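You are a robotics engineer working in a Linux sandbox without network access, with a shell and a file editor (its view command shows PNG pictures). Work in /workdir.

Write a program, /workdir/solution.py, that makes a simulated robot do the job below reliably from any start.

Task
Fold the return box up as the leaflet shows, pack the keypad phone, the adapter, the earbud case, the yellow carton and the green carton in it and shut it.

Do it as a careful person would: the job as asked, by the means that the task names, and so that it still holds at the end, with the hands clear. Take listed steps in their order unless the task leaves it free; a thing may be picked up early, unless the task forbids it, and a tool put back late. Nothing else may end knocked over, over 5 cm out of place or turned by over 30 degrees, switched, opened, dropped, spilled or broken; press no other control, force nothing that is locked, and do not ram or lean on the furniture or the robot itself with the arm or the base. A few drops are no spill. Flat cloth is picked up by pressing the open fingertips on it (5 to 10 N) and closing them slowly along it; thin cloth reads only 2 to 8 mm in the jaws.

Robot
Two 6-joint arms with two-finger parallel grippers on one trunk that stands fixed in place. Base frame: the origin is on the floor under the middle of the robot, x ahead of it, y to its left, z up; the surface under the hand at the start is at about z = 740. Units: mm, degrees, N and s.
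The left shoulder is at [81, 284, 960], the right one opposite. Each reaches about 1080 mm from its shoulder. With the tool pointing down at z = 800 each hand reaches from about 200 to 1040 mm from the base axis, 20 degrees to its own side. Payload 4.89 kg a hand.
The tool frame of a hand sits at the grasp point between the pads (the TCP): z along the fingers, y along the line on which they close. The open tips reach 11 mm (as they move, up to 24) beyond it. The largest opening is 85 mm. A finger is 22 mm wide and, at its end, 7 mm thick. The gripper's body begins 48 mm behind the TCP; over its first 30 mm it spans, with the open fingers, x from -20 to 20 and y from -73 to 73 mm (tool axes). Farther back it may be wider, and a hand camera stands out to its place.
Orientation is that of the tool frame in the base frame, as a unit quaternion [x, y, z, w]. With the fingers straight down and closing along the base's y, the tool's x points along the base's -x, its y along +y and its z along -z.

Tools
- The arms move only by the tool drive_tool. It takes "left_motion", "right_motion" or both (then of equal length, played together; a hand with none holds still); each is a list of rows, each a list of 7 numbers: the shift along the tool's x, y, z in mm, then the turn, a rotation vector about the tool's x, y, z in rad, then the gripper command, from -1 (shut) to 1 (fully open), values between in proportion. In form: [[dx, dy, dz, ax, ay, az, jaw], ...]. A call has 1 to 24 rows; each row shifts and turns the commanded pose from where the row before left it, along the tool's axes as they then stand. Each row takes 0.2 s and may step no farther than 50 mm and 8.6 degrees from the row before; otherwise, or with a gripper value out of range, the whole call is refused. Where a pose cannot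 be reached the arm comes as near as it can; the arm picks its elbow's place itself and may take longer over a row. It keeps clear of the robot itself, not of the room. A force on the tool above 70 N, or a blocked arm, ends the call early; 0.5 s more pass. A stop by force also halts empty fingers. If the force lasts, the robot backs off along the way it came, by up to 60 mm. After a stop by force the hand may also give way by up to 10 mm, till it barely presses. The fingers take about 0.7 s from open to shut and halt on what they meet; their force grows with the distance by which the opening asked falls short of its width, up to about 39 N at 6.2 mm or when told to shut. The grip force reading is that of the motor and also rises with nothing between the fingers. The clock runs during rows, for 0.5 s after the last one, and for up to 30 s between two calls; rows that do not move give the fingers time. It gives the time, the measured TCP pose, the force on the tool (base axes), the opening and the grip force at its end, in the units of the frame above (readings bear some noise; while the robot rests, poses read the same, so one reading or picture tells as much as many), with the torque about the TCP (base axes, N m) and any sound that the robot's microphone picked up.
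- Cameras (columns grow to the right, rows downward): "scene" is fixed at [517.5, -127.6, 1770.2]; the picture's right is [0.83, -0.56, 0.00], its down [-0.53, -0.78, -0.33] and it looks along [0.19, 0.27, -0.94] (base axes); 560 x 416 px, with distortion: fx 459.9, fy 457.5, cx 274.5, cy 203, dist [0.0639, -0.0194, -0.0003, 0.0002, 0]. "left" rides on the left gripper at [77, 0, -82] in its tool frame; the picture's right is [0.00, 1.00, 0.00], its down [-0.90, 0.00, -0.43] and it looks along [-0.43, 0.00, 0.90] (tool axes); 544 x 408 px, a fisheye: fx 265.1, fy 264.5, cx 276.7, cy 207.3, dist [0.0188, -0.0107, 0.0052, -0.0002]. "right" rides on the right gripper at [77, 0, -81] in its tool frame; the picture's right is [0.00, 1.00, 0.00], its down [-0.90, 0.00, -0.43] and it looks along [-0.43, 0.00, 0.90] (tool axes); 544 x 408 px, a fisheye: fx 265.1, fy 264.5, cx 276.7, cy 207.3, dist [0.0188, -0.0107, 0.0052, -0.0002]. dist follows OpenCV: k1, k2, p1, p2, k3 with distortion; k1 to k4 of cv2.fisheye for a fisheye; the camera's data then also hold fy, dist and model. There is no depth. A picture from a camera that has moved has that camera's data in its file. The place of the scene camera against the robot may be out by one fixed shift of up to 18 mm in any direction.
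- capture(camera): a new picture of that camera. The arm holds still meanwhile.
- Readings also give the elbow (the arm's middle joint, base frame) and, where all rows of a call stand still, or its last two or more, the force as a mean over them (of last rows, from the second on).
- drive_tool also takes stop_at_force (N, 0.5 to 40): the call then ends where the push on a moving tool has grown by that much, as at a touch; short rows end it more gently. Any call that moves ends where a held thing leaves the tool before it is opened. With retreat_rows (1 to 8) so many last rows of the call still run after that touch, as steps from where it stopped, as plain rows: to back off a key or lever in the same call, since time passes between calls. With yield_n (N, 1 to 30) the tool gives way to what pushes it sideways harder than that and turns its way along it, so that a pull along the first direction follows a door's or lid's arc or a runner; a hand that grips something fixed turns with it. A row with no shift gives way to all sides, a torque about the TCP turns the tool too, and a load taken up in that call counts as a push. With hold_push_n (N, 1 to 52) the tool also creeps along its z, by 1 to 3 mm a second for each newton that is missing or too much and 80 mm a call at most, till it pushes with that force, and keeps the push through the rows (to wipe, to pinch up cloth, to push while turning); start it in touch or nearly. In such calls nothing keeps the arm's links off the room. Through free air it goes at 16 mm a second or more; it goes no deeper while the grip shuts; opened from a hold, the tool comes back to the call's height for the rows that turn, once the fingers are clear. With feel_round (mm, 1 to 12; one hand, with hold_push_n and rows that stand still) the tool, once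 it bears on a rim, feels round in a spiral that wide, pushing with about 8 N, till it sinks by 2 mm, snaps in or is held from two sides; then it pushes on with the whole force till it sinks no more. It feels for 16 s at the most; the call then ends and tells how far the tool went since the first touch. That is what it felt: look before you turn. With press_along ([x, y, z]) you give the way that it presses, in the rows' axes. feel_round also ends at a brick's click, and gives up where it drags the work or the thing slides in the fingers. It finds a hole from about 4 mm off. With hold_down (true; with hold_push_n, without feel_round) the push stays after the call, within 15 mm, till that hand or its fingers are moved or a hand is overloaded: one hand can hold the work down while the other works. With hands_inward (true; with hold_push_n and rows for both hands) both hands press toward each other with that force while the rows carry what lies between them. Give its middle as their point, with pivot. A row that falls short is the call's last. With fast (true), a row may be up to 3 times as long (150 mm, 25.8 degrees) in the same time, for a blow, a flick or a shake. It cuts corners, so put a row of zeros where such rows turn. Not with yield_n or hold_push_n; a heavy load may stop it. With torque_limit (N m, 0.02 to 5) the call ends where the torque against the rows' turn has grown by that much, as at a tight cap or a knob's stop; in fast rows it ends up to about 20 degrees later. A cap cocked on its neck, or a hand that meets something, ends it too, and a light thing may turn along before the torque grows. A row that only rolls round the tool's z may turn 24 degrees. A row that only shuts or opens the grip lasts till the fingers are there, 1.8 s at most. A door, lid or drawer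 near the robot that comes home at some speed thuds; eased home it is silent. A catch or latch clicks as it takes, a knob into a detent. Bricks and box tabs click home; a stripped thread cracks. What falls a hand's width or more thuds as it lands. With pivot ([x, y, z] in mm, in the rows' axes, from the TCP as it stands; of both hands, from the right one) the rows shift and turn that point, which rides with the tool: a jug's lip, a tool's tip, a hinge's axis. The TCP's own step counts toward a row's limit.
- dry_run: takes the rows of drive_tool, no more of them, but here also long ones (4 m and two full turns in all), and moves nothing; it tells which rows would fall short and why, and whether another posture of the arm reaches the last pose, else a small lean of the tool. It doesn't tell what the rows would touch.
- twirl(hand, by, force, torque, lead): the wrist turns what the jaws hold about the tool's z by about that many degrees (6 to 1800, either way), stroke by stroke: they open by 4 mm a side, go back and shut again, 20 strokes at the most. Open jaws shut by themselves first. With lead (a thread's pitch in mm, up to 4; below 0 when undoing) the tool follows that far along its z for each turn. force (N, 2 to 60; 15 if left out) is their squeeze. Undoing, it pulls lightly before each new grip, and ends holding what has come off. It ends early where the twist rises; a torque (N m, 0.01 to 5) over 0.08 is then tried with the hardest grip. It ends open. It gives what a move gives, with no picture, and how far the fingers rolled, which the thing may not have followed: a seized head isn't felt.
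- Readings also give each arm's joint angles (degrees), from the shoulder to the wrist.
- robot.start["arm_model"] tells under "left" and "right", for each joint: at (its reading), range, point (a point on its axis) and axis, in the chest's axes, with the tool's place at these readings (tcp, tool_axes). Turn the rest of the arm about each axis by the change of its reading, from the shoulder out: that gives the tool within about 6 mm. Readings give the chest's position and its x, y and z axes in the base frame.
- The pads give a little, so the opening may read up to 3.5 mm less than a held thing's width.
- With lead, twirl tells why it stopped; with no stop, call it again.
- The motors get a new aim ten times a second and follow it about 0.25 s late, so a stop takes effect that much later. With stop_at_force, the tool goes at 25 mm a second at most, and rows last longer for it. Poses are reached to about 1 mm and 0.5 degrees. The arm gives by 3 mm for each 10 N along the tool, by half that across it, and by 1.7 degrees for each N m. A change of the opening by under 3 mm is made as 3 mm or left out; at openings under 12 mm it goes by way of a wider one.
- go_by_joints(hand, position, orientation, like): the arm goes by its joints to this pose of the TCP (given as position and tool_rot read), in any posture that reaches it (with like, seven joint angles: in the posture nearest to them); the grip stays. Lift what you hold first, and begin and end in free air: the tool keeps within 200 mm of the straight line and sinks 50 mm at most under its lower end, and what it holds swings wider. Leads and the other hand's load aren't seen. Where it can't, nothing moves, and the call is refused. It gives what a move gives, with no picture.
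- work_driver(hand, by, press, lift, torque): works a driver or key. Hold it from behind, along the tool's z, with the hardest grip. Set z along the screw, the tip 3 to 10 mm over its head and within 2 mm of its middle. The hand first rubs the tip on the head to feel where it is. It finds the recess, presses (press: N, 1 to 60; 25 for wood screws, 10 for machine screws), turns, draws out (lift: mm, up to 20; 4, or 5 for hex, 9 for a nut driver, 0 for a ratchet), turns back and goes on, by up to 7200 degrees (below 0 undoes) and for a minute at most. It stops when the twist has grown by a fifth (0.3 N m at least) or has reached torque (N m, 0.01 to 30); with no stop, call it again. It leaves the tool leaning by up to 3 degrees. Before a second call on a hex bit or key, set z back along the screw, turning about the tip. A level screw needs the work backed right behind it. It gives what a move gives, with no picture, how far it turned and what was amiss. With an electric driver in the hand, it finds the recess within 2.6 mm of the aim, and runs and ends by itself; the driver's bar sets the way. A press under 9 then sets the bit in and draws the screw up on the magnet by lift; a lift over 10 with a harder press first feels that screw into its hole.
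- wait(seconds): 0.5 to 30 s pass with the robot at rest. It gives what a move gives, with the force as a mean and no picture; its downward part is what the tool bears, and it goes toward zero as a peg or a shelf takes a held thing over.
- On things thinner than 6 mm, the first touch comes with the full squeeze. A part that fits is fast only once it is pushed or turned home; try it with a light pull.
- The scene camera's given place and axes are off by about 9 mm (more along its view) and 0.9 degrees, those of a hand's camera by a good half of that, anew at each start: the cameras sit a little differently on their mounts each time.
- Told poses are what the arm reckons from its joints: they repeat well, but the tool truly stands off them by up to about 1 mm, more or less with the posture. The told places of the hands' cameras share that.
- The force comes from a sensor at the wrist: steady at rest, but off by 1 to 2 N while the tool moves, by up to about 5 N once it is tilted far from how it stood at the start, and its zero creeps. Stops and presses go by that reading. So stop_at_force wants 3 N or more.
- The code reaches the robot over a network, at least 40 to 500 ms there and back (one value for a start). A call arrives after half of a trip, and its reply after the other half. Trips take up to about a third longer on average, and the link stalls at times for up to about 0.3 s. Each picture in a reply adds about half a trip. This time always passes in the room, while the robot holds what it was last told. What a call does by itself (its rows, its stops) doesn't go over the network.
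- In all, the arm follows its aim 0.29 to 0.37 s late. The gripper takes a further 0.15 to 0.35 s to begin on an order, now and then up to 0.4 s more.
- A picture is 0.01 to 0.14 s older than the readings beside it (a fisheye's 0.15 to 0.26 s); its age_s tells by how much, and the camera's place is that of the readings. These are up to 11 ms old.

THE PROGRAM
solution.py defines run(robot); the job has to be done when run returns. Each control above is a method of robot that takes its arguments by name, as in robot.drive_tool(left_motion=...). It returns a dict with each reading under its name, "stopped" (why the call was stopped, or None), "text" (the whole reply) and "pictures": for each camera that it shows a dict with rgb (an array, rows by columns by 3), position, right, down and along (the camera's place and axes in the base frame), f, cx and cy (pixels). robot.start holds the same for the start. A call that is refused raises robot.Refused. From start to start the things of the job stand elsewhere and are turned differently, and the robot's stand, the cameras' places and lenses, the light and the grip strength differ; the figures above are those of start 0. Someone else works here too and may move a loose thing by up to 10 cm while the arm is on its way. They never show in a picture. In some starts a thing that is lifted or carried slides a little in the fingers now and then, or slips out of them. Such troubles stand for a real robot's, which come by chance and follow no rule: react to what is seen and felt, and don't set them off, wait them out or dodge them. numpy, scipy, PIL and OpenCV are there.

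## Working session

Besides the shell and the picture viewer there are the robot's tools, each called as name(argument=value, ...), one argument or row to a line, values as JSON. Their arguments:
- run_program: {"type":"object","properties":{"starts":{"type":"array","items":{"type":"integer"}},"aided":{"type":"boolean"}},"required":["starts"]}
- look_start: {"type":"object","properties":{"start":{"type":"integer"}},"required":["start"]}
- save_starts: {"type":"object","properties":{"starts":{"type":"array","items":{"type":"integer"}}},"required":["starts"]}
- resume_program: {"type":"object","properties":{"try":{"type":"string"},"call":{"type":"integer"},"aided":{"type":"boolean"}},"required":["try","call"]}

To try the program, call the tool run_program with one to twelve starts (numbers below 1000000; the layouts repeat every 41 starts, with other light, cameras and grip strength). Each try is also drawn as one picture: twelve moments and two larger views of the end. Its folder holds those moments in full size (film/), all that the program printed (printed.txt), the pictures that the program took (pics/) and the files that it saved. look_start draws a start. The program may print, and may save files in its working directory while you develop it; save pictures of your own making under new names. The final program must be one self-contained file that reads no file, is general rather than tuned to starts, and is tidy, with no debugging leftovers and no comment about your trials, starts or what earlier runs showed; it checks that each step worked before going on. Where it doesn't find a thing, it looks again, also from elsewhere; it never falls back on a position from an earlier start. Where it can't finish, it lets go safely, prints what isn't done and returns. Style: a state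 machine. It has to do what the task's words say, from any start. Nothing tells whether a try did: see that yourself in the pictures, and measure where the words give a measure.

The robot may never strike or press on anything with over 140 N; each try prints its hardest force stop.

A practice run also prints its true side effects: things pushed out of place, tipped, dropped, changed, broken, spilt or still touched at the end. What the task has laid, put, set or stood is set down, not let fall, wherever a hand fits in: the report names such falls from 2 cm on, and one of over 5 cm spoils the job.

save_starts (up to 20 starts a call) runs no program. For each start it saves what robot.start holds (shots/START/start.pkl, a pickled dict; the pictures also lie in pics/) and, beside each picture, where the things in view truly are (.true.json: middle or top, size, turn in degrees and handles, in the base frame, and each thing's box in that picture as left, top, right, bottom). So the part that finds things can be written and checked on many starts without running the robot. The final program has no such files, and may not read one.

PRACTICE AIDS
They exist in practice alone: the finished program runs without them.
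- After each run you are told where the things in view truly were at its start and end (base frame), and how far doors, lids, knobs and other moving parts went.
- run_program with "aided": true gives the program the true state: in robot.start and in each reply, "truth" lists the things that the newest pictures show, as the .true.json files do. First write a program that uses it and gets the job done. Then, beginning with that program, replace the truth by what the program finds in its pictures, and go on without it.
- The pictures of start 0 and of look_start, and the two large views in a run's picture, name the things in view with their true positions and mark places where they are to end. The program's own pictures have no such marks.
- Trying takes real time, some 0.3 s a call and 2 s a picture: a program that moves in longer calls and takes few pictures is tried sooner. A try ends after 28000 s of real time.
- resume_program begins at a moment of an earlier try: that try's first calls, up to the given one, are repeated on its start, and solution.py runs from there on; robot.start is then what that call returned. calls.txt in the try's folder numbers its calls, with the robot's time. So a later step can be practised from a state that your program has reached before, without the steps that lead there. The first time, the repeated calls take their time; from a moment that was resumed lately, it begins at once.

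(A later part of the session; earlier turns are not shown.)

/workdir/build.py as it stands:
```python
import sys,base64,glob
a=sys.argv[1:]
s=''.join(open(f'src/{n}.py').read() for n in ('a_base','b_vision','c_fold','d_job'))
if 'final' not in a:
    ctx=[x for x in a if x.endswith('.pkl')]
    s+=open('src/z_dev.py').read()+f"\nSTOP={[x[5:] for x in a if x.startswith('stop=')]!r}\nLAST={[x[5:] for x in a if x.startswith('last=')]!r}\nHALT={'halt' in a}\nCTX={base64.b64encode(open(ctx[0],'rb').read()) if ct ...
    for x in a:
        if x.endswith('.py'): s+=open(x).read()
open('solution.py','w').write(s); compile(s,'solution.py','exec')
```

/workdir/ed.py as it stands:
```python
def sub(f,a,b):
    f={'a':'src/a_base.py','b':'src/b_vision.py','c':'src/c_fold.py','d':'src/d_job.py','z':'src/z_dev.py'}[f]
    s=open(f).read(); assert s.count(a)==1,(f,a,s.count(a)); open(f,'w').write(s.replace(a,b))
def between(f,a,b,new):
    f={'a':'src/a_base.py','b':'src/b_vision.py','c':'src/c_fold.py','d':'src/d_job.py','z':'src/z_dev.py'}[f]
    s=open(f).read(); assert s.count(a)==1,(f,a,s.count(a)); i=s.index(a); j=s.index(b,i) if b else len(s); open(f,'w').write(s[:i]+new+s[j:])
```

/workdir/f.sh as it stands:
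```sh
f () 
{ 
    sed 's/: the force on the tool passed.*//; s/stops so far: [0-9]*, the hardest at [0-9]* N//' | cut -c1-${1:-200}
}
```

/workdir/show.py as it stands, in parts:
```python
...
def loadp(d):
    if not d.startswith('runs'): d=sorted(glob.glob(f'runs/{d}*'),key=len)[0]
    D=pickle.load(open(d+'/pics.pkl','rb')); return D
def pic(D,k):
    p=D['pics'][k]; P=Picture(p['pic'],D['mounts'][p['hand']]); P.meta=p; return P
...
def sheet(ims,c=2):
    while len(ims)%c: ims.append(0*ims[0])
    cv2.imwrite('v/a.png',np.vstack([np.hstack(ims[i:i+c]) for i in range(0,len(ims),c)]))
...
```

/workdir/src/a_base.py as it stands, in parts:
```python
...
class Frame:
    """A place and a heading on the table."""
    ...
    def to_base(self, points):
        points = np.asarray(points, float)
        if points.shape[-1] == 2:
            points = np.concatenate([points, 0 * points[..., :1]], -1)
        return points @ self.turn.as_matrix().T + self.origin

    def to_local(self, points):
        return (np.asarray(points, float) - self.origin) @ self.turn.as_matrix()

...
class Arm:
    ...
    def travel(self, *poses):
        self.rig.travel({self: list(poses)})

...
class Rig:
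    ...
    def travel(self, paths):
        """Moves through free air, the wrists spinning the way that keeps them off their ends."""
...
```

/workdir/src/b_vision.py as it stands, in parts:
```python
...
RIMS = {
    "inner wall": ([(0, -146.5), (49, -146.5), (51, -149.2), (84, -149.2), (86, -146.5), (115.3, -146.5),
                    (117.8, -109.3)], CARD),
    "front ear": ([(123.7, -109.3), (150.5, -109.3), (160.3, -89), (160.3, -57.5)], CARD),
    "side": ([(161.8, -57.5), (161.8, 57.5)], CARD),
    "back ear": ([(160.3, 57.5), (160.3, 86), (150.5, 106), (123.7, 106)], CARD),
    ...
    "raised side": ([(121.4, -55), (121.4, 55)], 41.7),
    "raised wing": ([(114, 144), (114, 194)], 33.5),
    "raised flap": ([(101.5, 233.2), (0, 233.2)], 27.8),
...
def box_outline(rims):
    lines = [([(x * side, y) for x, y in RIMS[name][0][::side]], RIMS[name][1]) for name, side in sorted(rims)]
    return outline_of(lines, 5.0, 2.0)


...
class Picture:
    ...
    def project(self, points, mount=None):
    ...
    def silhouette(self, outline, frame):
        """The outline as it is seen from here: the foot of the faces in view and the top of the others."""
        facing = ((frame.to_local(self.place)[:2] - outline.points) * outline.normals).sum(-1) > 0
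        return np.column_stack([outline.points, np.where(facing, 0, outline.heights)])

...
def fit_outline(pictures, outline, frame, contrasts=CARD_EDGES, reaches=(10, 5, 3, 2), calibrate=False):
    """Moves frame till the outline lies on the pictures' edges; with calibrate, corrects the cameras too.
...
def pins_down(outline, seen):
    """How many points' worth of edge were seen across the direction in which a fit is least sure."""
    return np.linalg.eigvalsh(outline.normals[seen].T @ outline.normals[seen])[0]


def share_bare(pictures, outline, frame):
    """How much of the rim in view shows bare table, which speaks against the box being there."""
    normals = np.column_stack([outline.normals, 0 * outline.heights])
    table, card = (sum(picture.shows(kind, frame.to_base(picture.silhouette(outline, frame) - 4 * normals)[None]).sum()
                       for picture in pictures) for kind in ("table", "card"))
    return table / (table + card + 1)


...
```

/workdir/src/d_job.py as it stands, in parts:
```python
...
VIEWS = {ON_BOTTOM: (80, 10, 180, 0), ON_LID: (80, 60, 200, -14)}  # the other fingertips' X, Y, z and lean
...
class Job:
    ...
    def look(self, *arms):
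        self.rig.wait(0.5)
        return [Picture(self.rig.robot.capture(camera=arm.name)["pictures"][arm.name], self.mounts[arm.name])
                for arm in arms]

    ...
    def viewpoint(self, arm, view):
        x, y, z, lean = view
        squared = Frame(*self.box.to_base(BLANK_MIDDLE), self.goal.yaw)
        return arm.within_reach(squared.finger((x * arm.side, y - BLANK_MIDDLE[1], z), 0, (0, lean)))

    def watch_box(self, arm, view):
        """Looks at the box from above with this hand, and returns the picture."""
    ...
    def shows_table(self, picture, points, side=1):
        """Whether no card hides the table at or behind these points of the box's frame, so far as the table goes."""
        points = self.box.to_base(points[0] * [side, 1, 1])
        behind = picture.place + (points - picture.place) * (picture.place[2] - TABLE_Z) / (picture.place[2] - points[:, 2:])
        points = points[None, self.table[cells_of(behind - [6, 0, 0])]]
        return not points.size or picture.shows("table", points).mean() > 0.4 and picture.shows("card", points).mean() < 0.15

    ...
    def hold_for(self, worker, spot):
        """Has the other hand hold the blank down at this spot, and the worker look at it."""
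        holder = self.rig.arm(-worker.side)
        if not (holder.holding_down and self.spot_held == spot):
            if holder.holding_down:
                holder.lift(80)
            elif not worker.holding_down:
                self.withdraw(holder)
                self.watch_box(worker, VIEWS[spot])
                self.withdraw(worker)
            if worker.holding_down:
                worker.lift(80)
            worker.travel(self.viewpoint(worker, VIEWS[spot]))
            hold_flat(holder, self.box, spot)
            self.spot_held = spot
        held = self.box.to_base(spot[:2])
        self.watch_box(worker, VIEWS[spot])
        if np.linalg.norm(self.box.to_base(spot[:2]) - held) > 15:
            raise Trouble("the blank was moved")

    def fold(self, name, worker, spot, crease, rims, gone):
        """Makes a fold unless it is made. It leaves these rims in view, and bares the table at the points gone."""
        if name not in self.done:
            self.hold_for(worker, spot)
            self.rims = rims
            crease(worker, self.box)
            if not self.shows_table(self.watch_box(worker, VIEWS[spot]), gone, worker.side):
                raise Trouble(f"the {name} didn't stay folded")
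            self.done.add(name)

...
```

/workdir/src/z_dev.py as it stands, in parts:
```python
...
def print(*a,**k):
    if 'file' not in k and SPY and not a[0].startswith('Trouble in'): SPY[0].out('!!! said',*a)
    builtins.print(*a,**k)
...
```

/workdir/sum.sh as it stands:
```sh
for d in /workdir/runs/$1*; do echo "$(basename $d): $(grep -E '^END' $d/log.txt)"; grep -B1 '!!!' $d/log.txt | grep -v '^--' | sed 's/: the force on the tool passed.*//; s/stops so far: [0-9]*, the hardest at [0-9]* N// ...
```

```bash
cd /workdir; . ./f.sh; ./sum.sh 067; awk '/=== back_wall/,/=== pack/' runs/067_start47/log.txt | grep -v -E 'catch_edge|feel_table|look  ' | f 150
```

```text
067_start47: END 760.5 BW=86 FW=89 IW=96 L=93 LBE=90 LF=86 LLW=98 LS=91 RBE=90 RLW=99 RS=90 WT=83
420 [760] withdraw  r[381.9 -139.5 240.0] F[-0.3 -0.2 1.1] w0  
!!! said The box is folded, packed and shut.
=== back_wall after call 217 [0] box [701.3 -1.2 740.0 -90.6]
218 [393] lift  l[-53.2 8.9 86.9] F[-0.1 -0.0 0.0] w0  RS=90
219 [395] hold_for  r[80.1 54.8 223.8] F[-1.1 -0.6 1.1] w0  
220 [398] bear_on  l[-18.0 159.7 116.3] F[0.7 0.1 -0.1] w0  
221 [400] bear_on  l[-17.8 159.7 49.7] F[0.6 0.2 0.5] w0  
222 [402] bear_on  l[-17.9 160.1 29.4] F[-0.3 -0.1 1.1] w0 stopped in row 
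223 [404] hold_down  l[-18.0 159.8 28.7] F[-3.0 -13.1 41.0] w0  
224 [405] watch_box  r[80.7 55.3 224.1] F[-0.9 -0.2 0.9] w0  
226 [405] look right0 
227 [409] crease_back_wall  r[40.9 -102.0 43.5] F[-1.6 -1.3 1.8] w0  
228 [411] crease_back_wall  r[40.0 -86.0 41.6] F[-2.0 -1.8 2.0] w0 stopped in row 
229 [416] crease_back_wall  r[39.8 76.7 148.2] F[-0.7 -0.1 7.5] w0  BW=88 FW=91 LBE=89 box[-0.7 59.4]-0.4 tilt88
230 [418] crease_back_wall  r[39.8 76.7 148.2] F[-0.7 -0.0 7.4] w0   box[-0.7 59.4]-0.4 tilt88
231 [420] crease_back_wall  r[39.7 -50.7 156.3] F[-1.1 -0.2 1.2] w0  BW=42 FW=89 LBE=87 box[-1.3 16.4]-0.4 tilt42
232 [421] watch_box  r[79.9 54.9 223.2] F[-1.7 -0.9 1.1] w0   box[-1.3 16.4]-0.4 tilt42
234 [421] look right1  box[-1.3 17.4]-0.4 tilt42
=== flap after call 233 [421] box [700.4 -0.7 740.0 -90.6]
235 [423] watch_box  r[80.2 55.0 223.0] F[-1.9 -0.3 1.2] w0   box[-0.9 17.6]-0.4 tilt42
237 [423] look right2  box[-0.9 17.6]-0.4 tilt42
243 [436] fold_over  r[77.8 248.5 40.6] F[-4.3 17.2 2.0] w0  LF=28 box[-0.7 17.5]-0.3 tilt42
244 [439] fold_over  r[77.3 253.0 27.3] F[-4.7 17.6 3.5] w0  LF=15 box[-0.7 17.5]-0.3 tilt42
245 [442] fold_over  r[77.5 213.4 52.5] F[-2.0 6.0 1.3] w0  LF=107 box[-0.7 17.5]-0.3 tilt42
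246 [444] crease_flap  r[76.8 240.6 104.6] F[-0.8 -0.1 1.3] w0  LF=53 box[-0.7 17.5]-0.3 tilt42
=== wings after call 246 [444] box [700.5 -0.5 740.0 -90.7]
247 [446] watch_box  r[79.8 55.5 222.2] F[-1.1 -0.1 1.3] w0   box[-0.7 17.5]-0.3 tilt42
249 [446] look right3  box[-0.7 17.5]-0.3 tilt42
255 [460] fold_over  r[158.2 162.2 36.5] F[10.2 1.2 0.8] w0  RLW=23 box[-0.8 17.9]-0.3 tilt42
256 [463] fold_over  r[160.3 162.2 23.8] F[7.1 -1.1 3.4] w0  RLW=7 box[-0.8 17.9]-0.3 tilt42
257 [467] fold_over  r[102.2 162.3 30.2] F[1.2 0.9 6.2] w0  RLW=172 box[-0.8 17.9]-0.3 tilt42
258 [471] crease_wing  r[102.2 162.3 30.2] F[0.9 1.4 5.9] w0   box[-0.8 17.9]-0.3 tilt42
259 [473] crease_wing  r[136.1 162.4 92.6] F[-0.6 -0.5 1.0] w0  RLW=99 box[-0.8 17.9]-0.3 tilt42
260 [476] watch_box  r[80.9 55.4 222.9] F[-0.6 -0.3 0.9] w0   box[-0.8 17.9]-0.3 tilt42
262 [476] look right4  box[-0.8 17.9]-0.3 tilt42
263 [478] lift  l[-17.6 161.0 85.2] F[0.4 0.5 -0.7] w0   box[-0.6 17.7]0.2 tilt42
264 [482] hold_for  l[-80.0 53.0 224.8] F[0.1 -0.5 -0.7] w0   box[-0.6 17.7]0.2 tilt42
265 [486] bear_on  r[17.9 159.8 116.2] F[-1.5 -0.1 1.2] w0   box[-0.6 17.7]0.2 tilt42
266 [487] bear_on  r[18.2 160.2 51.1] F[-0.8 -0.0 1.8] w0   box[-0.6 17.7]0.2 tilt42
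267 [489] bear_on  r[18.3 160.2 29.0] F[-1.4 0.5 2.6] w0 stopped in row  box[-0.6 17.7]0.2 tilt42
268 [491] hold_down  r[18.2 159.9 28.1] F[1.7 -11.7 40.5] w0   box[-0.6 17.7]0.2 tilt42
269 [493] watch_box  l[-80.3 51.5 223.3] F[0.4 -0.5 -1.0] w0   box[-0.6 17.7]0.2 tilt42
271 [493] look left5  box[-0.6 17.7]0.2 tilt42
277 [507] fold_over  l[-159.3 162.5 37.0] F[-15.4 0.4 1.0] w0  LLW=23 box[-0.2 18.6]0.2 tilt42
278 [510] fold_over  l[-161.5 162.2 24.1] F[-12.7 -2.6 3.5] w0  LLW=8 box[-0.2 18.6]0.2 tilt42
279 [514] fold_over  l[-101.6 162.5 30.6] F[-3.1 -0.3 6.6] w0  LLW=172 box[-0.2 18.6]0.2 tilt42
280 [517] crease_wing  l[-101.6 162.6 30.6] F[-3.0 0.1 6.2] w0   box[-0.2 18.6]0.2 tilt42
281 [519] crease_wing  l[-135.8 162.0 92.2] F[0.1 0.3 -0.6] w0  LLW=100 box[-0.2 18.6]0.2 tilt42
282 [522] watch_box  l[-79.9 52.2 222.3] F[-0.1 -0.2 -1.0] w0   box[-0.2 18.6]0.2 tilt42
284 [522] look left6  box[-0.2 18.6]0.2 tilt42
285 [525] watch_box  l[-119.6 21.8 272.9] F[0.4 -0.3 -1.3] w0   box[-0.2 18.6]0.2 tilt42
287 [525] look left7  box[-0.2 18.6]0.2 tilt42
=== level after call 286 [525] box [702.4 2.7 740.0 -90.5]
288 [528] lift  r[22.2 158.4 83.0] F[-0.8 -0.6 -0.1] w0   box[2.5 16.6]-0.5 tilt42
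289 [529] withdraw  r[22.3 148.1 184.6] F[-1.5 -0.2 0.7] w0   box[2.5 16.6]-0.5 tilt42
290 [532] withdraw  r[385.0 -137.0 242.1] F[-1.1 -0.3 1.3] w0   box[2.5 16.6]-0.5 tilt42
291 [534] watch_box  l[-80.3 53.2 223.3] F[0.3 -0.7 -1.1] w0   box[2.5 16.6]-0.5 tilt42
293 [534] look left8  box[2.5 16.6]-0.5 tilt42
294 [537] watch_box  l[-119.8 22.8 272.9] F[0.3 -0.4 -1.3] w0   box[2.5 16.6]-0.5 tilt42
296 [537] look left9  box[2.5 16.6]-0.5 tilt42
297 [540] level_tray  l[-120.9 44.8 120.6] F[-0.1 2.2 0.5] w30   box[2.3 16.9]-0.5 tilt42
298 [543] level_tray  l[-121.0 32.4 82.2] F[-0.1 2.4 0.7] w30   box[2.3 16.9]-0.5 tilt42
299 [544] grip  l[-121.1 32.2 82.2] F[0.2 2.5 0.8] w3 g30   box[0.3 17.9]0.5 tilt42
300 [548] level_tray  l[-121.3 -14.4 43.7] F[0.5 -1.3 -1.4] w3 g30  BW=40 box[0.4 0.9]0.5 tilt1
301 [549] grip  l[-121.4 -14.4 43.8] F[0.5 -1.2 -1.2] w26  
302 [550] level_tray  l[-121.5 -28.9 141.3] F[0.9 -1.1 -1.2] w26  
303 [552] watch_box  l[-0.4 39.8 224.0] F[0.1 0.5 -0.5] w0  
305 [552] look left10 
=== pack after call 304 [552] box [702.8 0.1 740.0 -90.3]
```

```bash
cd /workdir; python - <<'EOF'
from show import *
D=loadp('067')
F0=Frame(*D['pics'][2]['box'])
ims=[]
for k in (4,6,7,8):
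    P=pic(D,k); S=2.6
    im=cv2.resize(P.rgb[...,::-1].astype(np.uint8),None,fx=S,fy=S,interpolation=cv2.INTER_CUBIC)
    O=box_outline(P.meta['rims']); G,seen=fit_outline([P],O,F0)
    print(k,'pins %.1f bare %.2f seen %.2f'%(pins_down(O,seen),share_bare([P],O,G),seen.mean()),F0.to_local(G.origin)[:2],G.yaw-F0.yaw)
    px=P.project(F0.to_base(P.silhouette(O,F0)))
    for q,s in zip(px,seen): cv2.circle(im,tuple(((q+.5)*S).astype(int)),1,(0,255,0) if s else (0,0,255),-1)
    c=(P.project(F0.to_base([0,160,0]))*S).astype(int)
    ims.append(cv2.getRectSubPix(im,(680,420),(float(c[0]),float(c[1])))[::-1,::-1])
sheet(ims)
EOF
```

```text
4 pins 19.6 bare 0.00 seen 0.66 [-0.48 -0.07] -0.5922335398454379
6 pins 8.0 bare 0.17 seen 0.45 [2.65 0.97] -0.42910656200035646
7 pins 14.0 bare 0.00 seen 0.74 [-3.31  1.97] 0.14195907470838165
8 pins 8.0 bare 0.15 seen 0.71 [4.5 1.9] 0.12722292147516612
```

View /workdir/v/a.png

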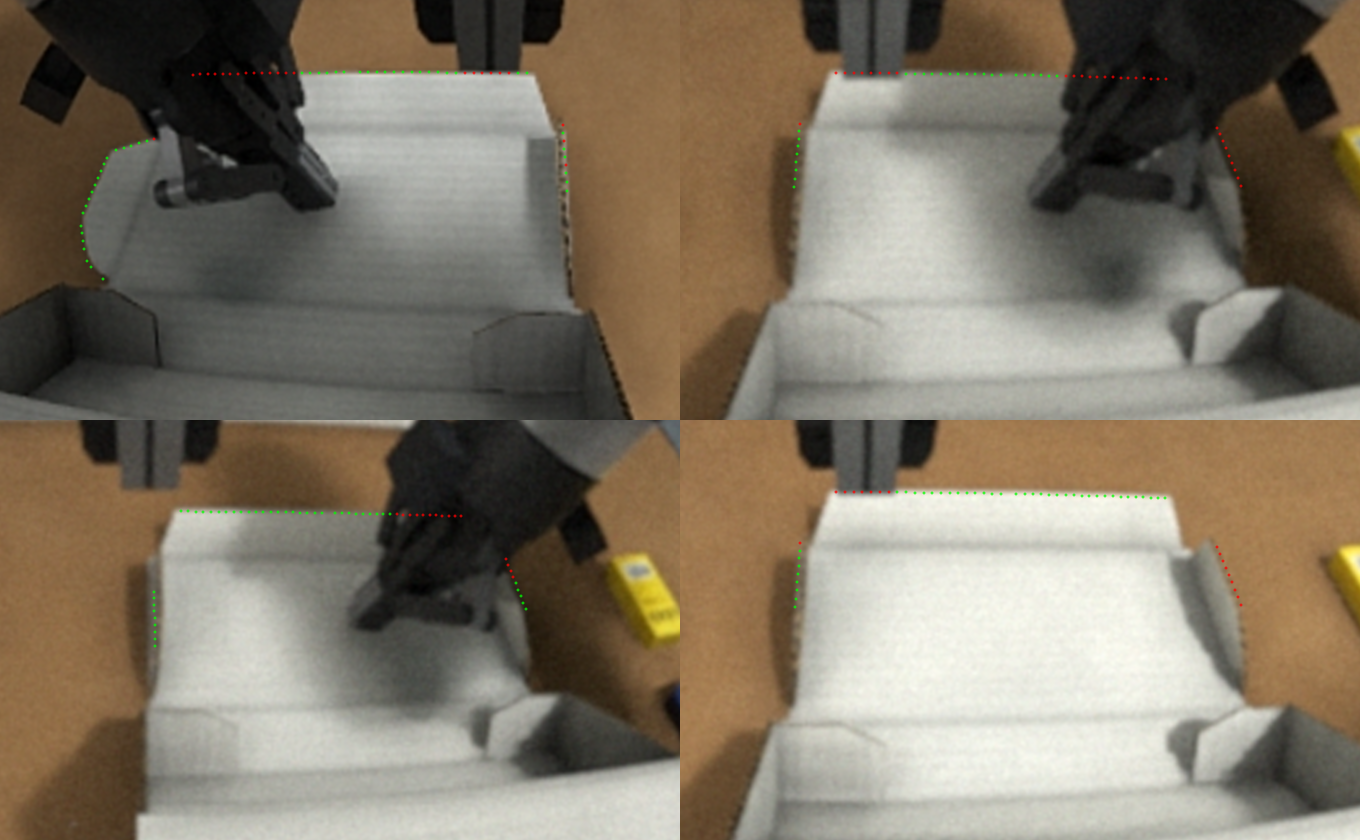

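```bash
cd /workdir; python - <<'EOF'
from show import *
D=loadp('067')
F0=Frame(*D['pics'][2]['box'])
for X in (112,111,110,109):
  RIMS['raised wing']=([(X,140),(X,194)],33.5)
  o=''
  for k in (4,5,6,7,8,9):
    P=pic(D,k)
    O=box_outline(P.meta['rims']); G,seen=fit_outline([P],O,F0)
    o+=' | %d p%.0f b%.2f x%.1f'%(k,pins_down(O,seen),share_bare([P],O,G),F0.to_local(G.origin)[0])
  print(X,o)
EOF
```

```text
112  | 4 p20 b0.00 x-0.3 | 5 p14 b0.00 x-0.9 | 6 p9 b0.00 x0.2 | 7 p10 b0.00 x-5.2 | 8 p16 b0.00 x1.4 | 9 p10 b0.01 x-5.2
111  | 4 p18 b0.00 x-0.2 | 5 p18 b0.00 x-0.9 | 6 p17 b0.00 x-1.1 | 7 p10 b0.00 x-4.2 | 8 p18 b0.00 x0.9 | 9 p10 b0.02 x-6.2
110  | 4 p19 b0.00 x-0.2 | 5 p21 b0.00 x-0.9 | 6 p17 b0.00 x-1.5 | 7 p10 b0.02 x-7.4 | 8 p17 b0.00 x1.0 | 9 p10 b0.03 x-7.3
109  | 4 p17 b0.00 x-0.3 | 5 p20 b0.00 x-0.6 | 6 p15 b0.00 x-2.1 | 7 p10 b0.02 x-8.3 | 8 p12 b0.00 x2.2 | 9 p10 b0.02 x-8.4
```

```bash
cd /workdir; python - <<'EOF'
from ed import *
sub('b','([(114, 144), (114, 194)], 33.5)','([(111.3, 140), (111.3, 194)], 33.5)')
sub('d','''            if not self.shows_table(self.watch_box(worker, VIEWS[spot]), gone, worker.side):
''','''            worker.travel(self.viewpoint(worker, VIEWS[spot]))
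            if not self.shows_table(*self.look(worker), gone, worker.side):
''')
EOF
cp -r src src_067; python build.py; awk 'length>120{print FILENAME": "FNR": "length}' src/[a-d]*.py
```

```text
src/b_vision.py: 122: 125
src/c_fold.py: 197: 124
src/c_fold.py: 259: 121
src/d_job.py: 209: 125
src/d_job.py: 211: 125
src/d_job.py: 293: 125
src/d_job.py: 301: 121
src/d_job.py: 320: 127
src/d_job.py: 323: 121
src/d_job.py: 430: 121
src/d_job.py: 627: 122
```

run_program(
  starts=[94,87,101,105],
  aided=true,
)

```text
start 94: the program ran to its end; ended at 897 s after 453 calls; force stops 0; side effects: none; picture: runs/068_start94/film.png
truly, at the start (base frame, mm): return box middle [696.0, 146.0, 741.0], turned 154.0 degrees; keypad phone middle [694.0, -218.0, 748.0], turned -92.0 degrees; return box inside top [695.0, 145.0, 743.0], turned 154.0 degrees; adapter middle [789.0, 344.0, 749.0], turned -168.0 degrees; earbud case middle [854.0, 448.0, 749.0], turned 166.0 degrees; yellow carton middle [800.0, -149.0, 749.0], turned -127.0 degrees; green carton middle [676.0, 423.0, 748.0], turned -140.0 degrees; return box lid flap middle [594.0, -59.0, 741.0], turned to 0.0 degrees (shut 90.0, open 0.0); return box right front ear middle [605.0, 283.0, 741.0], turned to 0.0 degrees (shut 90.0, open 0.0); return box lid middle [626.0, 5.0, 741.0], turned to 0.0 degrees (shut 90.0, open 0.0); return box inner wall middle [753.0, 261.0, 741.0], turned to 0.0 degrees (shut 90.0, open 0.0); return box wall top middle [742.0, 240.0, 741.0], turned to -0.0 degrees (shut 90.0, open 0.0); return box right lid wing middle [507.0, 61.0, 741.0], turned to 0.0 degrees (shut 90.0, open 0.0); return box right side middle [568.0, 209.0, 741.0], turned to 0.0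 degrees (shut 90.0, open 0.0); return box front wall middle [732.0, 219.0, 741.0], turned to -0.0 degrees (shut 90.0, open 0.0); return box left lid wing middle [743.0, -56.0, 741.0], turned to 0.0 degrees (shut 90.0, open 0.0)
truly, at the end (base frame, mm): return box middle [628.0, 1.0, 741.0], turned -89.0 degrees; keypad phone middle [656.0, -45.0, 751.0], turned -179.0 degrees; return box inside top [630.0, 1.0, 743.0], turned -89.0 degrees; adapter middle [605.0, -3.0, 752.0], turned -179.0 degrees; earbud case middle [608.0, -72.0, 752.0], turned 91.0 degrees; yellow carton middle [657.0, 58.0, 752.0], turned -179.0 degrees; green carton middle [607.0, 66.0, 751.0], turned -179.0 degrees; return box left side middle [626.0, 122.0, 762.0], turned to 90.2 degrees (shut 90.0, open 0.0); return box left lid wing middle [631.0, 116.0, 768.0], turned to 98.8 degrees (shut 90.0, open 0.0); return box right side middle [630.0, -121.0, 762.0], turned to 90.2 degrees (shut 90.0, open 0.0); return box right lid wing middle [634.0, -114.0, 768.0], turned to 98.7 degrees (shut 90.0, open 0.0); return box left back ear middle [684.0, 100.0, 762.0], turned to 89.3 degrees (shut 90.0, open 0.0); return box right back ear middle [687.0, -96.0, 762.0], turned to 89.3 degrees (shut 90.0, open 0.0); token rest middle [767.0, -662.0, 749.0], turned -90.0 degrees; return box wall top middle [570.0, 0.0, 783.0], turned to 81.7 degrees (shut 90.0, open 0.0); return box lid middle [635.0, 1.0, 783.0], turned to 92.9 degrees (shut 90.0, open 0.0)
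truly, parts that move: return box lid flap turns from 90 (shut) to 0 (open) degrees: 0 at the start, 0 to 106.8 on the way, 86.3 at the end; return box right front ear turns from 90 (shut) to 0 (open) degrees: 0 at the start, -77.3 to 156.9 on the way, 89.5 at the end; return box lid turns from 90 (shut) to 0 (open) degrees: 0 at the start, -0.1 to 92.9 on the way, 92.9 at the end; return box inner wall turns from 90 (shut) to 0 (open) degrees: 0 at the start, 0 to 109.2 on the way, 97.3 at the end; return box wall top turns from 90 (shut) to 0 (open) degrees: -0 at the start, -0.1 to 98.5 on the way, 81.7 at the end; return box right lid wing turns from 90 (shut) to 0 (open) degrees: 0 at the start, 0 to 172 on the way, 98.7 at the end; return box right side turns from 90 (shut) to 0 (open) degrees: 0 at the start, 0 to 160.3 on the way, 90.2 at the end; return box front wall turns from 90 (shut) to 0 (open) degrees: -0 at the start, -0 to 92.7 on the way, 89.3 at the end
Trouble in clearing room for the blank: the yellow carton isn't squarely in the fingers
Trouble in clearing room for the blank: the yellow carton isn't where it was
The box is folded, packed and shut.

start 87: the program ran to its end; ended at 925 s after 464 calls; force stops 0; side effects: none; picture: runs/068_start87/film.png
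truly, at the start (base frame, mm): return box middle [723.0, -88.0, 741.0], turned 73.0 degrees; keypad phone middle [717.0, -400.0, 748.0], turned 104.0 degrees; return box inside top [722.0, -88.0, 743.0], turned 73.0 degrees; adapter middle [849.0, 154.0, 749.0], turned -2.0 degrees; earbud case middle [697.0, 159.0, 749.0], turned -93.0 degrees; yellow carton middle [919.0, -292.0, 749.0], turned 19.0 degrees; green carton middle [721.0, 300.0, 748.0], turned -57.0 degrees; return box left lid wing middle [532.0, -168.0, 741.0], turned to 0.0 degrees (shut 90.0, open 0.0); return box left back ear middle [604.0, -200.0, 741.0], turned to 0.0 degrees (shut 90.0, open 0.0); return box right lid wing middle [609.0, 85.0, 741.0], turned to 0.0 degrees (shut 90.0, open 0.0); return box right back ear middle [688.0, 71.0, 741.0], turned to 0.0 degrees (shut 90.0, open 0.0); return box left side middle [681.0, -224.0, 741.0], turned to 0.0 degrees (shut 90.0, open 0.0); return box lid middle [573.0, -42.0, 741.0], turned to -0.0 degrees (shut 90.0, open 0.0); return box lid flap middle [504.0, -21.0, 741.0], turned to -0.0 degrees (shut 90.0, open 0.0); return box right side middle [765.0, 47.0, 741.0], turned to 0.0 degrees (shut 90.0, open 0.0); return box back wall middle [645.0, -65.0, 741.0], turned to -0.0 degrees (shut 90.0, open 0.0)
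truly, at the end (base frame, mm): return box middle [655.0, -1.0, 741.0], turned -91.0 degrees; keypad phone middle [682.0, -50.0, 751.0], turned 179.0 degrees; return box inside top [657.0, -1.0, 743.0], turned -91.0 degrees; adapter middle [632.0, -4.0, 752.0], turned -1.0 degrees; earbud case middle [631.0, -72.0, 752.0], turned -89.0 degrees; yellow carton middle [685.0, 54.0, 752.0], turned -1.0 degrees; green carton middle [634.0, 65.0, 751.0], turned -1.0 degrees; return box right side middle [654.0, -123.0, 762.0], turned to 90.0 degrees (shut 90.0, open 0.0); return box left side middle [656.0, 120.0, 762.0], turned to 90.0 degrees (shut 90.0, open 0.0); return box right lid wing middle [658.0, -116.0, 768.0], turned to 98.7 degrees (shut 90.0, open 0.0); return box left lid wing middle [661.0, 114.0, 768.0], turned to 98.7 degrees (shut 90.0, open 0.0); return box right back ear middle [711.0, -100.0, 762.0], turned to 89.3 degrees (shut 90.0, open 0.0); return box left back ear middle [713.0, 96.0, 762.0], turned to 89.3 degrees (shut 90.0, open 0.0); return box wall top middle [597.0, 0.0, 783.0], turned to 82.5 degrees (shut 90.0, open 0.0); return box lid flap middle [606.0, -1.0, 767.0], turned to 86.5 degrees (shut 90.0, open 0.0); return box inner wall middle [601.0, 0.0, 763.0], turned to 96.4 degrees (shut 90.0, open 0.0)
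truly, parts that move: return box left lid wing turns from 90 (shut) to 0 (open) degrees: 0 at the start, 0 to 172 on the way, 98.7 at the end; return box left back ear turns from 90 (shut) to 0 (open) degrees: 0 at the start, -78.1 to 155.9 on the way, 89.3 at the end; return box right lid wing turns from 90 (shut) to 0 (open) degrees: 0 at the start, 0 to 172 on the way, 98.7 at the end; return box right back ear turns from 90 (shut) to 0 (open) degrees: 0 at the start, -77.7 to 158 on the way, 89.3 at the end; return box left side turns from 90 (shut) to 0 (open) degrees: 0 at the start, 0 to 160.6 on the way, 90 at the end; return box lid turns from 90 (shut) to 0 (open) degrees: -0 at the start, -0.2 to 92.8 on the way, 92.8 at the end; return box lid flap turns from 90 (shut) to 0 (open) degrees: -0 at the start, -0 to 108.6 on the way, 86.5 at the end; return box right side turns from 90 (shut) to 0 (open) degrees: 0 at the start, 0 to 160.4 on the way, 90 at the end
Trouble in packing the things: the adapter isn't squarely in the fingers
Trouble in packing the things: the adapter isn't where it was
The box is folded, packed and shut.

start 101: the program ran to its end; ended at 725 s after 411 calls; force stops 0; side effects: none; picture: runs/068_start101/film.png
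truly, at the start (base frame, mm): return box middle [783.0, -90.0, 741.0], turned -88.0 degrees; keypad phone middle [716.0, -331.0, 748.0], turned -85.0 degrees; return box inside top [784.0, -90.0, 743.0], turned -88.0 degrees; adapter middle [1046.0, 118.0, 749.0], turned -92.0 degrees; earbud case middle [854.0, 160.0, 749.0], turned -159.0 degrees; yellow carton middle [843.0, -455.0, 749.0], turned -117.0 degrees; green carton middle [683.0, 147.0, 748.0], turned -122.0 degrees; return box right front ear middle [705.0, -235.0, 741.0], turned to 0.0 degrees (shut 90.0, open 0.0); return box right side middle [788.0, -232.0, 741.0], turned to 0.0 degrees (shut 90.0, open 0.0); return box inner wall middle [654.0, -95.0, 741.0], turned to -0.0 degrees (shut 90.0, open 0.0); return box wall top middle [678.0, -94.0, 741.0], turned to -0.0 degrees (shut 90.0, open 0.0); return box left front ear middle [694.0, 49.0, 741.0], turned to 0.0 degrees (shut 90.0, open 0.0); return box front wall middle [701.0, -93.0, 741.0], turned to -0.0 degrees (shut 90.0, open 0.0); return box right back ear middle [869.0, -229.0, 741.0], turned to 0.0 degrees (shut 90.0, open 0.0); return box left side middle [777.0, 52.0, 741.0], turned to 0.0 degrees (shut 90.0, open 0.0); return box back wall middle [864.0, -87.0, 741.0], turned to -0.0 degrees (shut 90.0, open 0.0)
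truly, at the end (base frame, mm): return box middle [704.0, 2.0, 741.0], turned -91.0 degrees; keypad phone middle [730.0, -46.0, 751.0], turned -1.0 degrees; return box inside top [705.0, 2.0, 743.0], turned -91.0 degrees; adapter middle [682.0, 1.0, 752.0], turned 179.0 degrees; earbud case middle [682.0, -66.0, 752.0], turned -91.0 degrees; yellow carton middle [734.0, 59.0, 752.0], turned 179.0 degrees; green carton middle [683.0, 70.0, 751.0], turned 179.0 degrees; return box left side middle [705.0, 124.0, 762.0], turned to 89.9 degrees (shut 90.0, open 0.0); return box right side middle [702.0, -119.0, 762.0], turned to 89.7 degrees (shut 90.0, open 0.0); return box left lid wing middle [710.0, 117.0, 768.0], turned to 98.1 degrees (shut 90.0, open 0.0); return box right lid wing middle [707.0, -113.0, 768.0], turned to 98.2 degrees (shut 90.0, open 0.0); return box left back ear middle [763.0, 100.0, 762.0], turned to 89.3 degrees (shut 90.0, open 0.0); return box right back ear middle [760.0, -97.0, 762.0], turned to 89.3 degrees (shut 90.0, open 0.0); return box wall top middle [646.0, 3.0, 783.0], turned to 82.2 degrees (shut 90.0, open 0.0); return box front wall middle [643.0, 3.0, 762.0], turned to 89.3 degrees (shut 90.0, open 0.0); return box lid flap middle [654.0, 3.0, 767.0], turned to 86.6 degrees (shut 90.0, open 0.0)
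truly, parts that move: return box right front ear turns from 90 (shut) to 0 (open) degrees: 0 at the start, -77.1 to 157 on the way, 89.5 at the end; return box right side turns from 90 (shut) to 0 (open) degrees: 0 at the start, 0 to 160.3 on the way, 89.7 at the end; return box inner wall turns from 90 (shut) to 0 (open) degrees: -0 at the start, -0 to 108.8 on the way, 96.8 at the end; return box wall top turns from 90 (shut) to 0 (open) degrees: -0 at the start, -0.7 to 94.8 on the way, 82.2 at the end; return box left front ear turns from 90 (shut) to 0 (open) degrees: 0 at the start, -77.2 to 160.6 on the way, 89.5 at the end; return box front wall turns from 90 (shut) to 0 (open) degrees: -0 at the start, -0 to 93.8 on the way, 89.3 at the end; return box right back ear turns from 90 (shut) to 0 (open) degrees: 0 at the start, -77.1 to 154.2 on the way, 89.3 at the end; return box left side turns from 90 (shut) to 0 (open) degrees: 0 at the start, 0 to 160.4 on the way, 89.9 at the end
The box is folded, packed and shut.

start 105: the program ran to its end; ended at 898 s after 478 calls; force stops 0; side effects: none; picture: runs/068_start105/film.png
truly, at the start (base frame, mm): return box middle [821.0, 37.0, 741.0], turned 106.0 degrees; keypad phone middle [808.0, -225.0, 748.0], turned -76.0 degrees; return box inside top [820.0, 36.0, 743.0], turned 106.0 degrees; adapter middle [930.0, 263.0, 749.0], turned 68.0 degrees; earbud case middle [899.0, 343.0, 749.0], turned 87.0 degrees; yellow carton middle [1048.0, -183.0, 749.0], turned 115.0 degrees; green carton middle [764.0, 257.0, 748.0], turned 155.0 degrees; return box left lid wing middle [705.0, -135.0, 741.0], turned to 0.0 degrees (shut 90.0, open 0.0); return box lid flap middle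 [602.0, -27.0, 741.0], turned to 0.0 degrees (shut 90.0, open 0.0); return box left back ear middle [784.0, -122.0, 741.0], turned to 0.0 degrees (shut 90.0, open 0.0); return box lid middle [670.0, -7.0, 741.0], turned to 0.0 degrees (shut 90.0, open 0.0); return box right lid wing middle [631.0, 119.0, 741.0], turned to 0.0 degrees (shut 90.0, open 0.0); return box right back ear middle [704.0, 150.0, 741.0], turned to 0.0 degrees (shut 90.0, open 0.0); return box back wall middle [743.0, 14.0, 741.0], turned to -0.0 degrees (shut 90.0, open 0.0); return box left side middle [861.0, -100.0, 741.0], turned to 0.0 degrees (shut 90.0, open 0.0); return box right side middle [782.0, 173.0, 741.0], turned to 0.0 degrees (shut 90.0, open 0.0)
truly, at the end (base frame, mm): return box middle [702.0, 3.0, 741.0], turned -91.0 degrees; keypad phone middle [730.0, -49.0, 751.0], turned -1.0 degrees; return box inside top [704.0, 3.0, 743.0], turned -91.0 degrees; adapter middle [679.0, -1.0, 752.0], turned 179.0 degrees; earbud case middle [677.0, -68.0, 752.0], turned 89.0 degrees; yellow carton middle [735.0, 54.0, 752.0], turned 179.0 degrees; green carton middle [682.0, 70.0, 751.0], turned 179.0 degrees; return box left side middle [704.0, 124.0, 762.0], turned to 90.7 degrees (shut 90.0, open 0.0); return box left lid wing middle [708.0, 118.0, 768.0], turned to 98.4 degrees (shut 90.0, open 0.0); return box right side middle [700.0, -118.0, 762.0], turned to 90.8 degrees (shut 90.0, open 0.0); return box right lid wing middle [705.0, -112.0, 768.0], turned to 98.4 degrees (shut 90.0, open 0.0); return box left back ear middle [761.0, 100.0, 762.0], turned to 89.3 degrees (shut 90.0, open 0.0); return box right back ear middle [758.0, -96.0, 762.0], turned to 89.3 degrees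 (shut 90.0, open 0.0); return box wall top middle [644.0, 4.0, 783.0], turned to 82.1 degrees (shut 90.0, open 0.0); return box front wall middle [641.0, 4.0, 762.0], turned to 89.3 degrees (shut 90.0, open 0.0); return box lid flap middle [653.0, 4.0, 767.0], turned to 86.5 degrees (shut 90.0, open 0.0)
truly, parts that move: return box left lid wing turns from 90 (shut) to 0 (open) degrees: 0 at the start, 0 to 172 on the way, 98.4 at the end; return box lid flap turns from 90 (shut) to 0 (open) degrees: 0 at the start, 0 to 107 on the way, 86.5 at the end; return box left back ear turns from 90 (shut) to 0 (open) degrees: 0 at the start, -77.3 to 154.4 on the way, 89.3 at the end; return box lid turns from 90 (shut) to 0 (open) degrees: 0 at the start, -0.1 to 92.8 on the way, 92.8 at the end; return box right lid wing turns from 90 (shut) to 0 (open) degrees: 0 at the start, 0 to 172 on the way, 98.4 at the end; return box right back ear turns from 90 (shut) to 0 (open) degrees: 0 at the start, -77.4 to 157.2 on the way, 89.3 at the end; return box back wall turns from 90 (shut) to 0 (open) degrees: -0 at the start, -0.1 to 90.6 on the way, 86.9 at the end; return box left side turns from 90 (shut) to 0 (open) degrees: 0 at the start, 0 to 160.3 on the way, 90.7 at the end
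Trouble in packing the things: a finger met something on its way down to the green carton
The box is folded, packed and shut.
```

```bash
cd /workdir; ./sum.sh 068 10
```

```text
068_start101: END 725.2 BW=86 FW=90 IW=97 L=93 LBE=89 LF=87 LFE=91 LLW=99 LS=90 RBE=90 RFE=91 RLW=98 RS=90 WT=82
411 [725] withdraw  r[385.8 -137.0 240.5] F[-0.8 0.1 0.1] w0  
!!! said The box is folded, packed and shut.
068_start105: END 897.4 BW=86 FW=90 IW=98 L=93 LBE=89 LF=86 LFE=90 LLW=98 LS=91 RBE=90 RFE=90 RLW=98 RS=91 WT=81
417 [789] pick  l[-303.5 61.6 33.7] F[-0.3 0.5 0.9] w70 stopped in row 
!!! a finger met something on its way down to the green carton
478 [897] withdraw  r[383.0 -136.4 241.0] F[-0.2 0.8 0.8] w0  LLW=98
!!! said The box is folded, packed and shut.
068_start87: END 924.7 BW=87 FW=89 IW=97 L=93 LBE=89 LF=86 LFE=89 LLW=100 LS=89 RBE=90 RFE=89 RLW=100 RS=89 WT=82
351 [710] grip  l[-216.3 237.6 25.8] F[-0.3 -0.4 0.3] w0  
!!! the adapter isn't squarely in the fingers
362 [728] look left47 
!!! the adapter isn't where it was
464 [925] withdraw  r[379.5 -89.8 239.7] F[0.6 0.5 0.6] w0   box[-0.5 1.9]-0.4
!!! said The box is folded, packed and shut.
068_start94: END 896.9 BW=87 FW=90 IW=98 L=93 LBE=89 LF=86 LFE=90 LLW=100 LS=90 RBE=90 RFE=91 RLW=100 RS=90 WT=81
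46 [80] grip  r[-226.6 219.4 26.2] F[0.1 0.2 0.0] w0  
!!! the yellow carton isn't squarely in the fingers
53 [91] look right12 
!!! the yellow carton isn't where it was
453 [897] withdraw  r[379.3 -70.6 240.6] F[-0.2 0.6 0.3] w0  
!!! said The box is folded, packed and shut.
```

```bash
cd /workdir; . ./f.sh; grep -B9 -A22 'finger met' runs/068_start105/log.txt | f 150; grep -c 'watch_box' runs/068_*/log.txt; for d in runs/068_*; do awk '/=== level/,/=== pack/' $d/log.txt | grep -E 'level_tray|grip' | sed -n '2,4p' | f 120; done
```

```text
    key[51 29  3]-90P ada[  3 -22   3]-89P ear[ 72 -23   3]-0P yel[-55  29   3]-90P gre[-302   56    0]67
409 [776] watch_box  r[0.6 39.8 223.2] F[-0.5 0.8 0.4] w0   box[-0.5 -2.6]0.1
410 [776] look   box[-0.5 -2.6]0.1
411 [776] look right53  box[-0.5 -2.6]0.1
412 [781] withdraw  r[383.9 -135.2 238.7] F[-0.7 0.5 0.8] w0  
413 [784] pick  l[-294.8 77.9 108.9] F[-0.2 -0.0 0.3] w70  
415 [784] look left54 
416 [787] pick  l[-303.8 61.3 50.0] F[-0.0 0.5 0.7] w70  
417 [789] pick  l[-303.5 61.6 33.7] F[-0.3 0.5 0.9] w70 stopped in row 
!!! a finger met something on its way down to the green carton
419 [792] lift  l[-303.4 61.3 104.6] F[-0.4 0.4 0.1] w70  
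420 [793] withdraw  l[-302.3 61.7 185.0] F[-0.0 0.2 -0.5] w70  
421 [795] withdraw  l[-375.0 -148.1 241.4] F[-0.4 0.7 0.0] w0  
=== pack after call 421 [795] box [701.8 1.8 740.0 -90.9]
    key[50 29  3]-90P ada[  2 -22   3]-89P ear[ 72 -23   3]-0P yel[-53  34   3]88P gre[-303   61    0]66
422 [798] watch_box  l[0.5 41.1 225.2] F[-0.5 -0.1 -0.2] w0  
424 [798] look left55 
425 [803] pick  l[-295.1 78.0 107.8] F[-0.3 0.5 0.8] w70   box[-0.7 -2.3]0.1
426 [803] look   box[-0.7 -2.3]0.1
427 [803] look left56  box[-0.7 -2.3]0.1
=== pack after call 426 [803] box [703.3 2.3 740.0 -91.1]
    key[51 29  3]-90P ada[  4 -22   3]-89P ear[ 73 -23   3]-0P yel[-52  33   3]-90P gre[-363   94    0]66
428 [808] watch_box  l[0.1 40.3 225.1] F[-0.6 -0.1 -0.5] w0   box[-0.7 -2.3]0.1
429 [808] look   box[-0.7 -2.3]0.1
430 [808] look left57  box[-0.7 -2.3]0.1
431 [813] pick  l[-355.1 110.8 108.6] F[-0.3 0.5 0.2] w71   box[-0.7 -2.3]0.1
432 [813] look   box[-0.7 -2.3]0.1
433 [813] look left58  box[-0.7 -2.3]0.1
434 [816] pick  l[-362.7 93.2 49.4] F[0.0 0.0 0.6] w71   box[-0.7 -2.3]0.1
435 [818] pick  l[-362.9 93.6 23.3] F[0.0 -0.3 0.3] w71   box[-0.7 -2.3]0.1
436 [820] grip  l[-362.9 93.6 23.4] F[-0.5 -0.0 0.6] w56 g26   box[-0.7 -2.3]0.1
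437 [821] carry  l[-363.1 93.3 72.2] F[0.0 0.0 -0.6] w56 g27   box[-0.7 -2.3]0.1
runs/068_start101/log.txt:24
runs/068_start105/log.txt:30
runs/068_start87/log.txt:29
runs/068_start94/log.txt:27
289 [516] level_tray  l[-121.8 31.5 82.6] F[-1.1 0.4 0.8] w30   box[2.5 16.8]0.5 tilt42
290 [518] grip  l[-121.8 31.7 82.8] F[-1.4 0.4 0.8] w3 g30   box[-0.5 15.8]-0.5 tilt42
291 [521] level_tray  l[-121.4 -14.5 43.5] F[-0.8 -0.0 -0.1] w3 g30  BW=40
332 [633] level_tray  l[-121.0 31.6 82.7] F[-1.4 -0.2 0.5] w30   box[1.8 14.7]0.9 tilt42
333 [635] grip  l[-121.1 31.6 82.8] F[-1.3 -0.1 0.6] w3 g22   box[-0.2 14.6]0.9 tilt42
334 [639] level_tray  l[-121.1 -14.6 44.5] F[-0.9 -0.0 2.3] w3 g22   box[0.1 -1.4]-0.1 tilt1
318 [650] level_tray  l[-121.3 31.1 82.4] F[-1.3 0.6 -0.2] w30   box[-1.4 17.8]0.4 tilt43
319 [652] grip  l[-121.2 31.0 82.4] F[-1.6 1.2 0.0] w3 g24   box[-0.4 17.8]0.4 tilt43
320 [655] level_tray  l[-121.9 -14.8 43.1] F[0.2 -2.6 -1.2] w3 g24  BW=41 box[-0.3 0.8]-0.6 tilt2
331 [665] level_tray  l[-121.2 31.0 82.5] F[-0.7 0.8 0.4] w30   box[-0.2 16.0]0.4 tilt43
332 [667] grip  l[-121.2 31.1 82.6] F[-0.4 1.1 0.3] w3 g18   box[0.8 16.0]0.4 tilt43
333 [671] level_tray  l[-121.9 -14.7 43.7] F[-1.1 -0.7 -0.2] w3 g18  BW=41 box[-0.4 1.1]0.4 tilt1
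```

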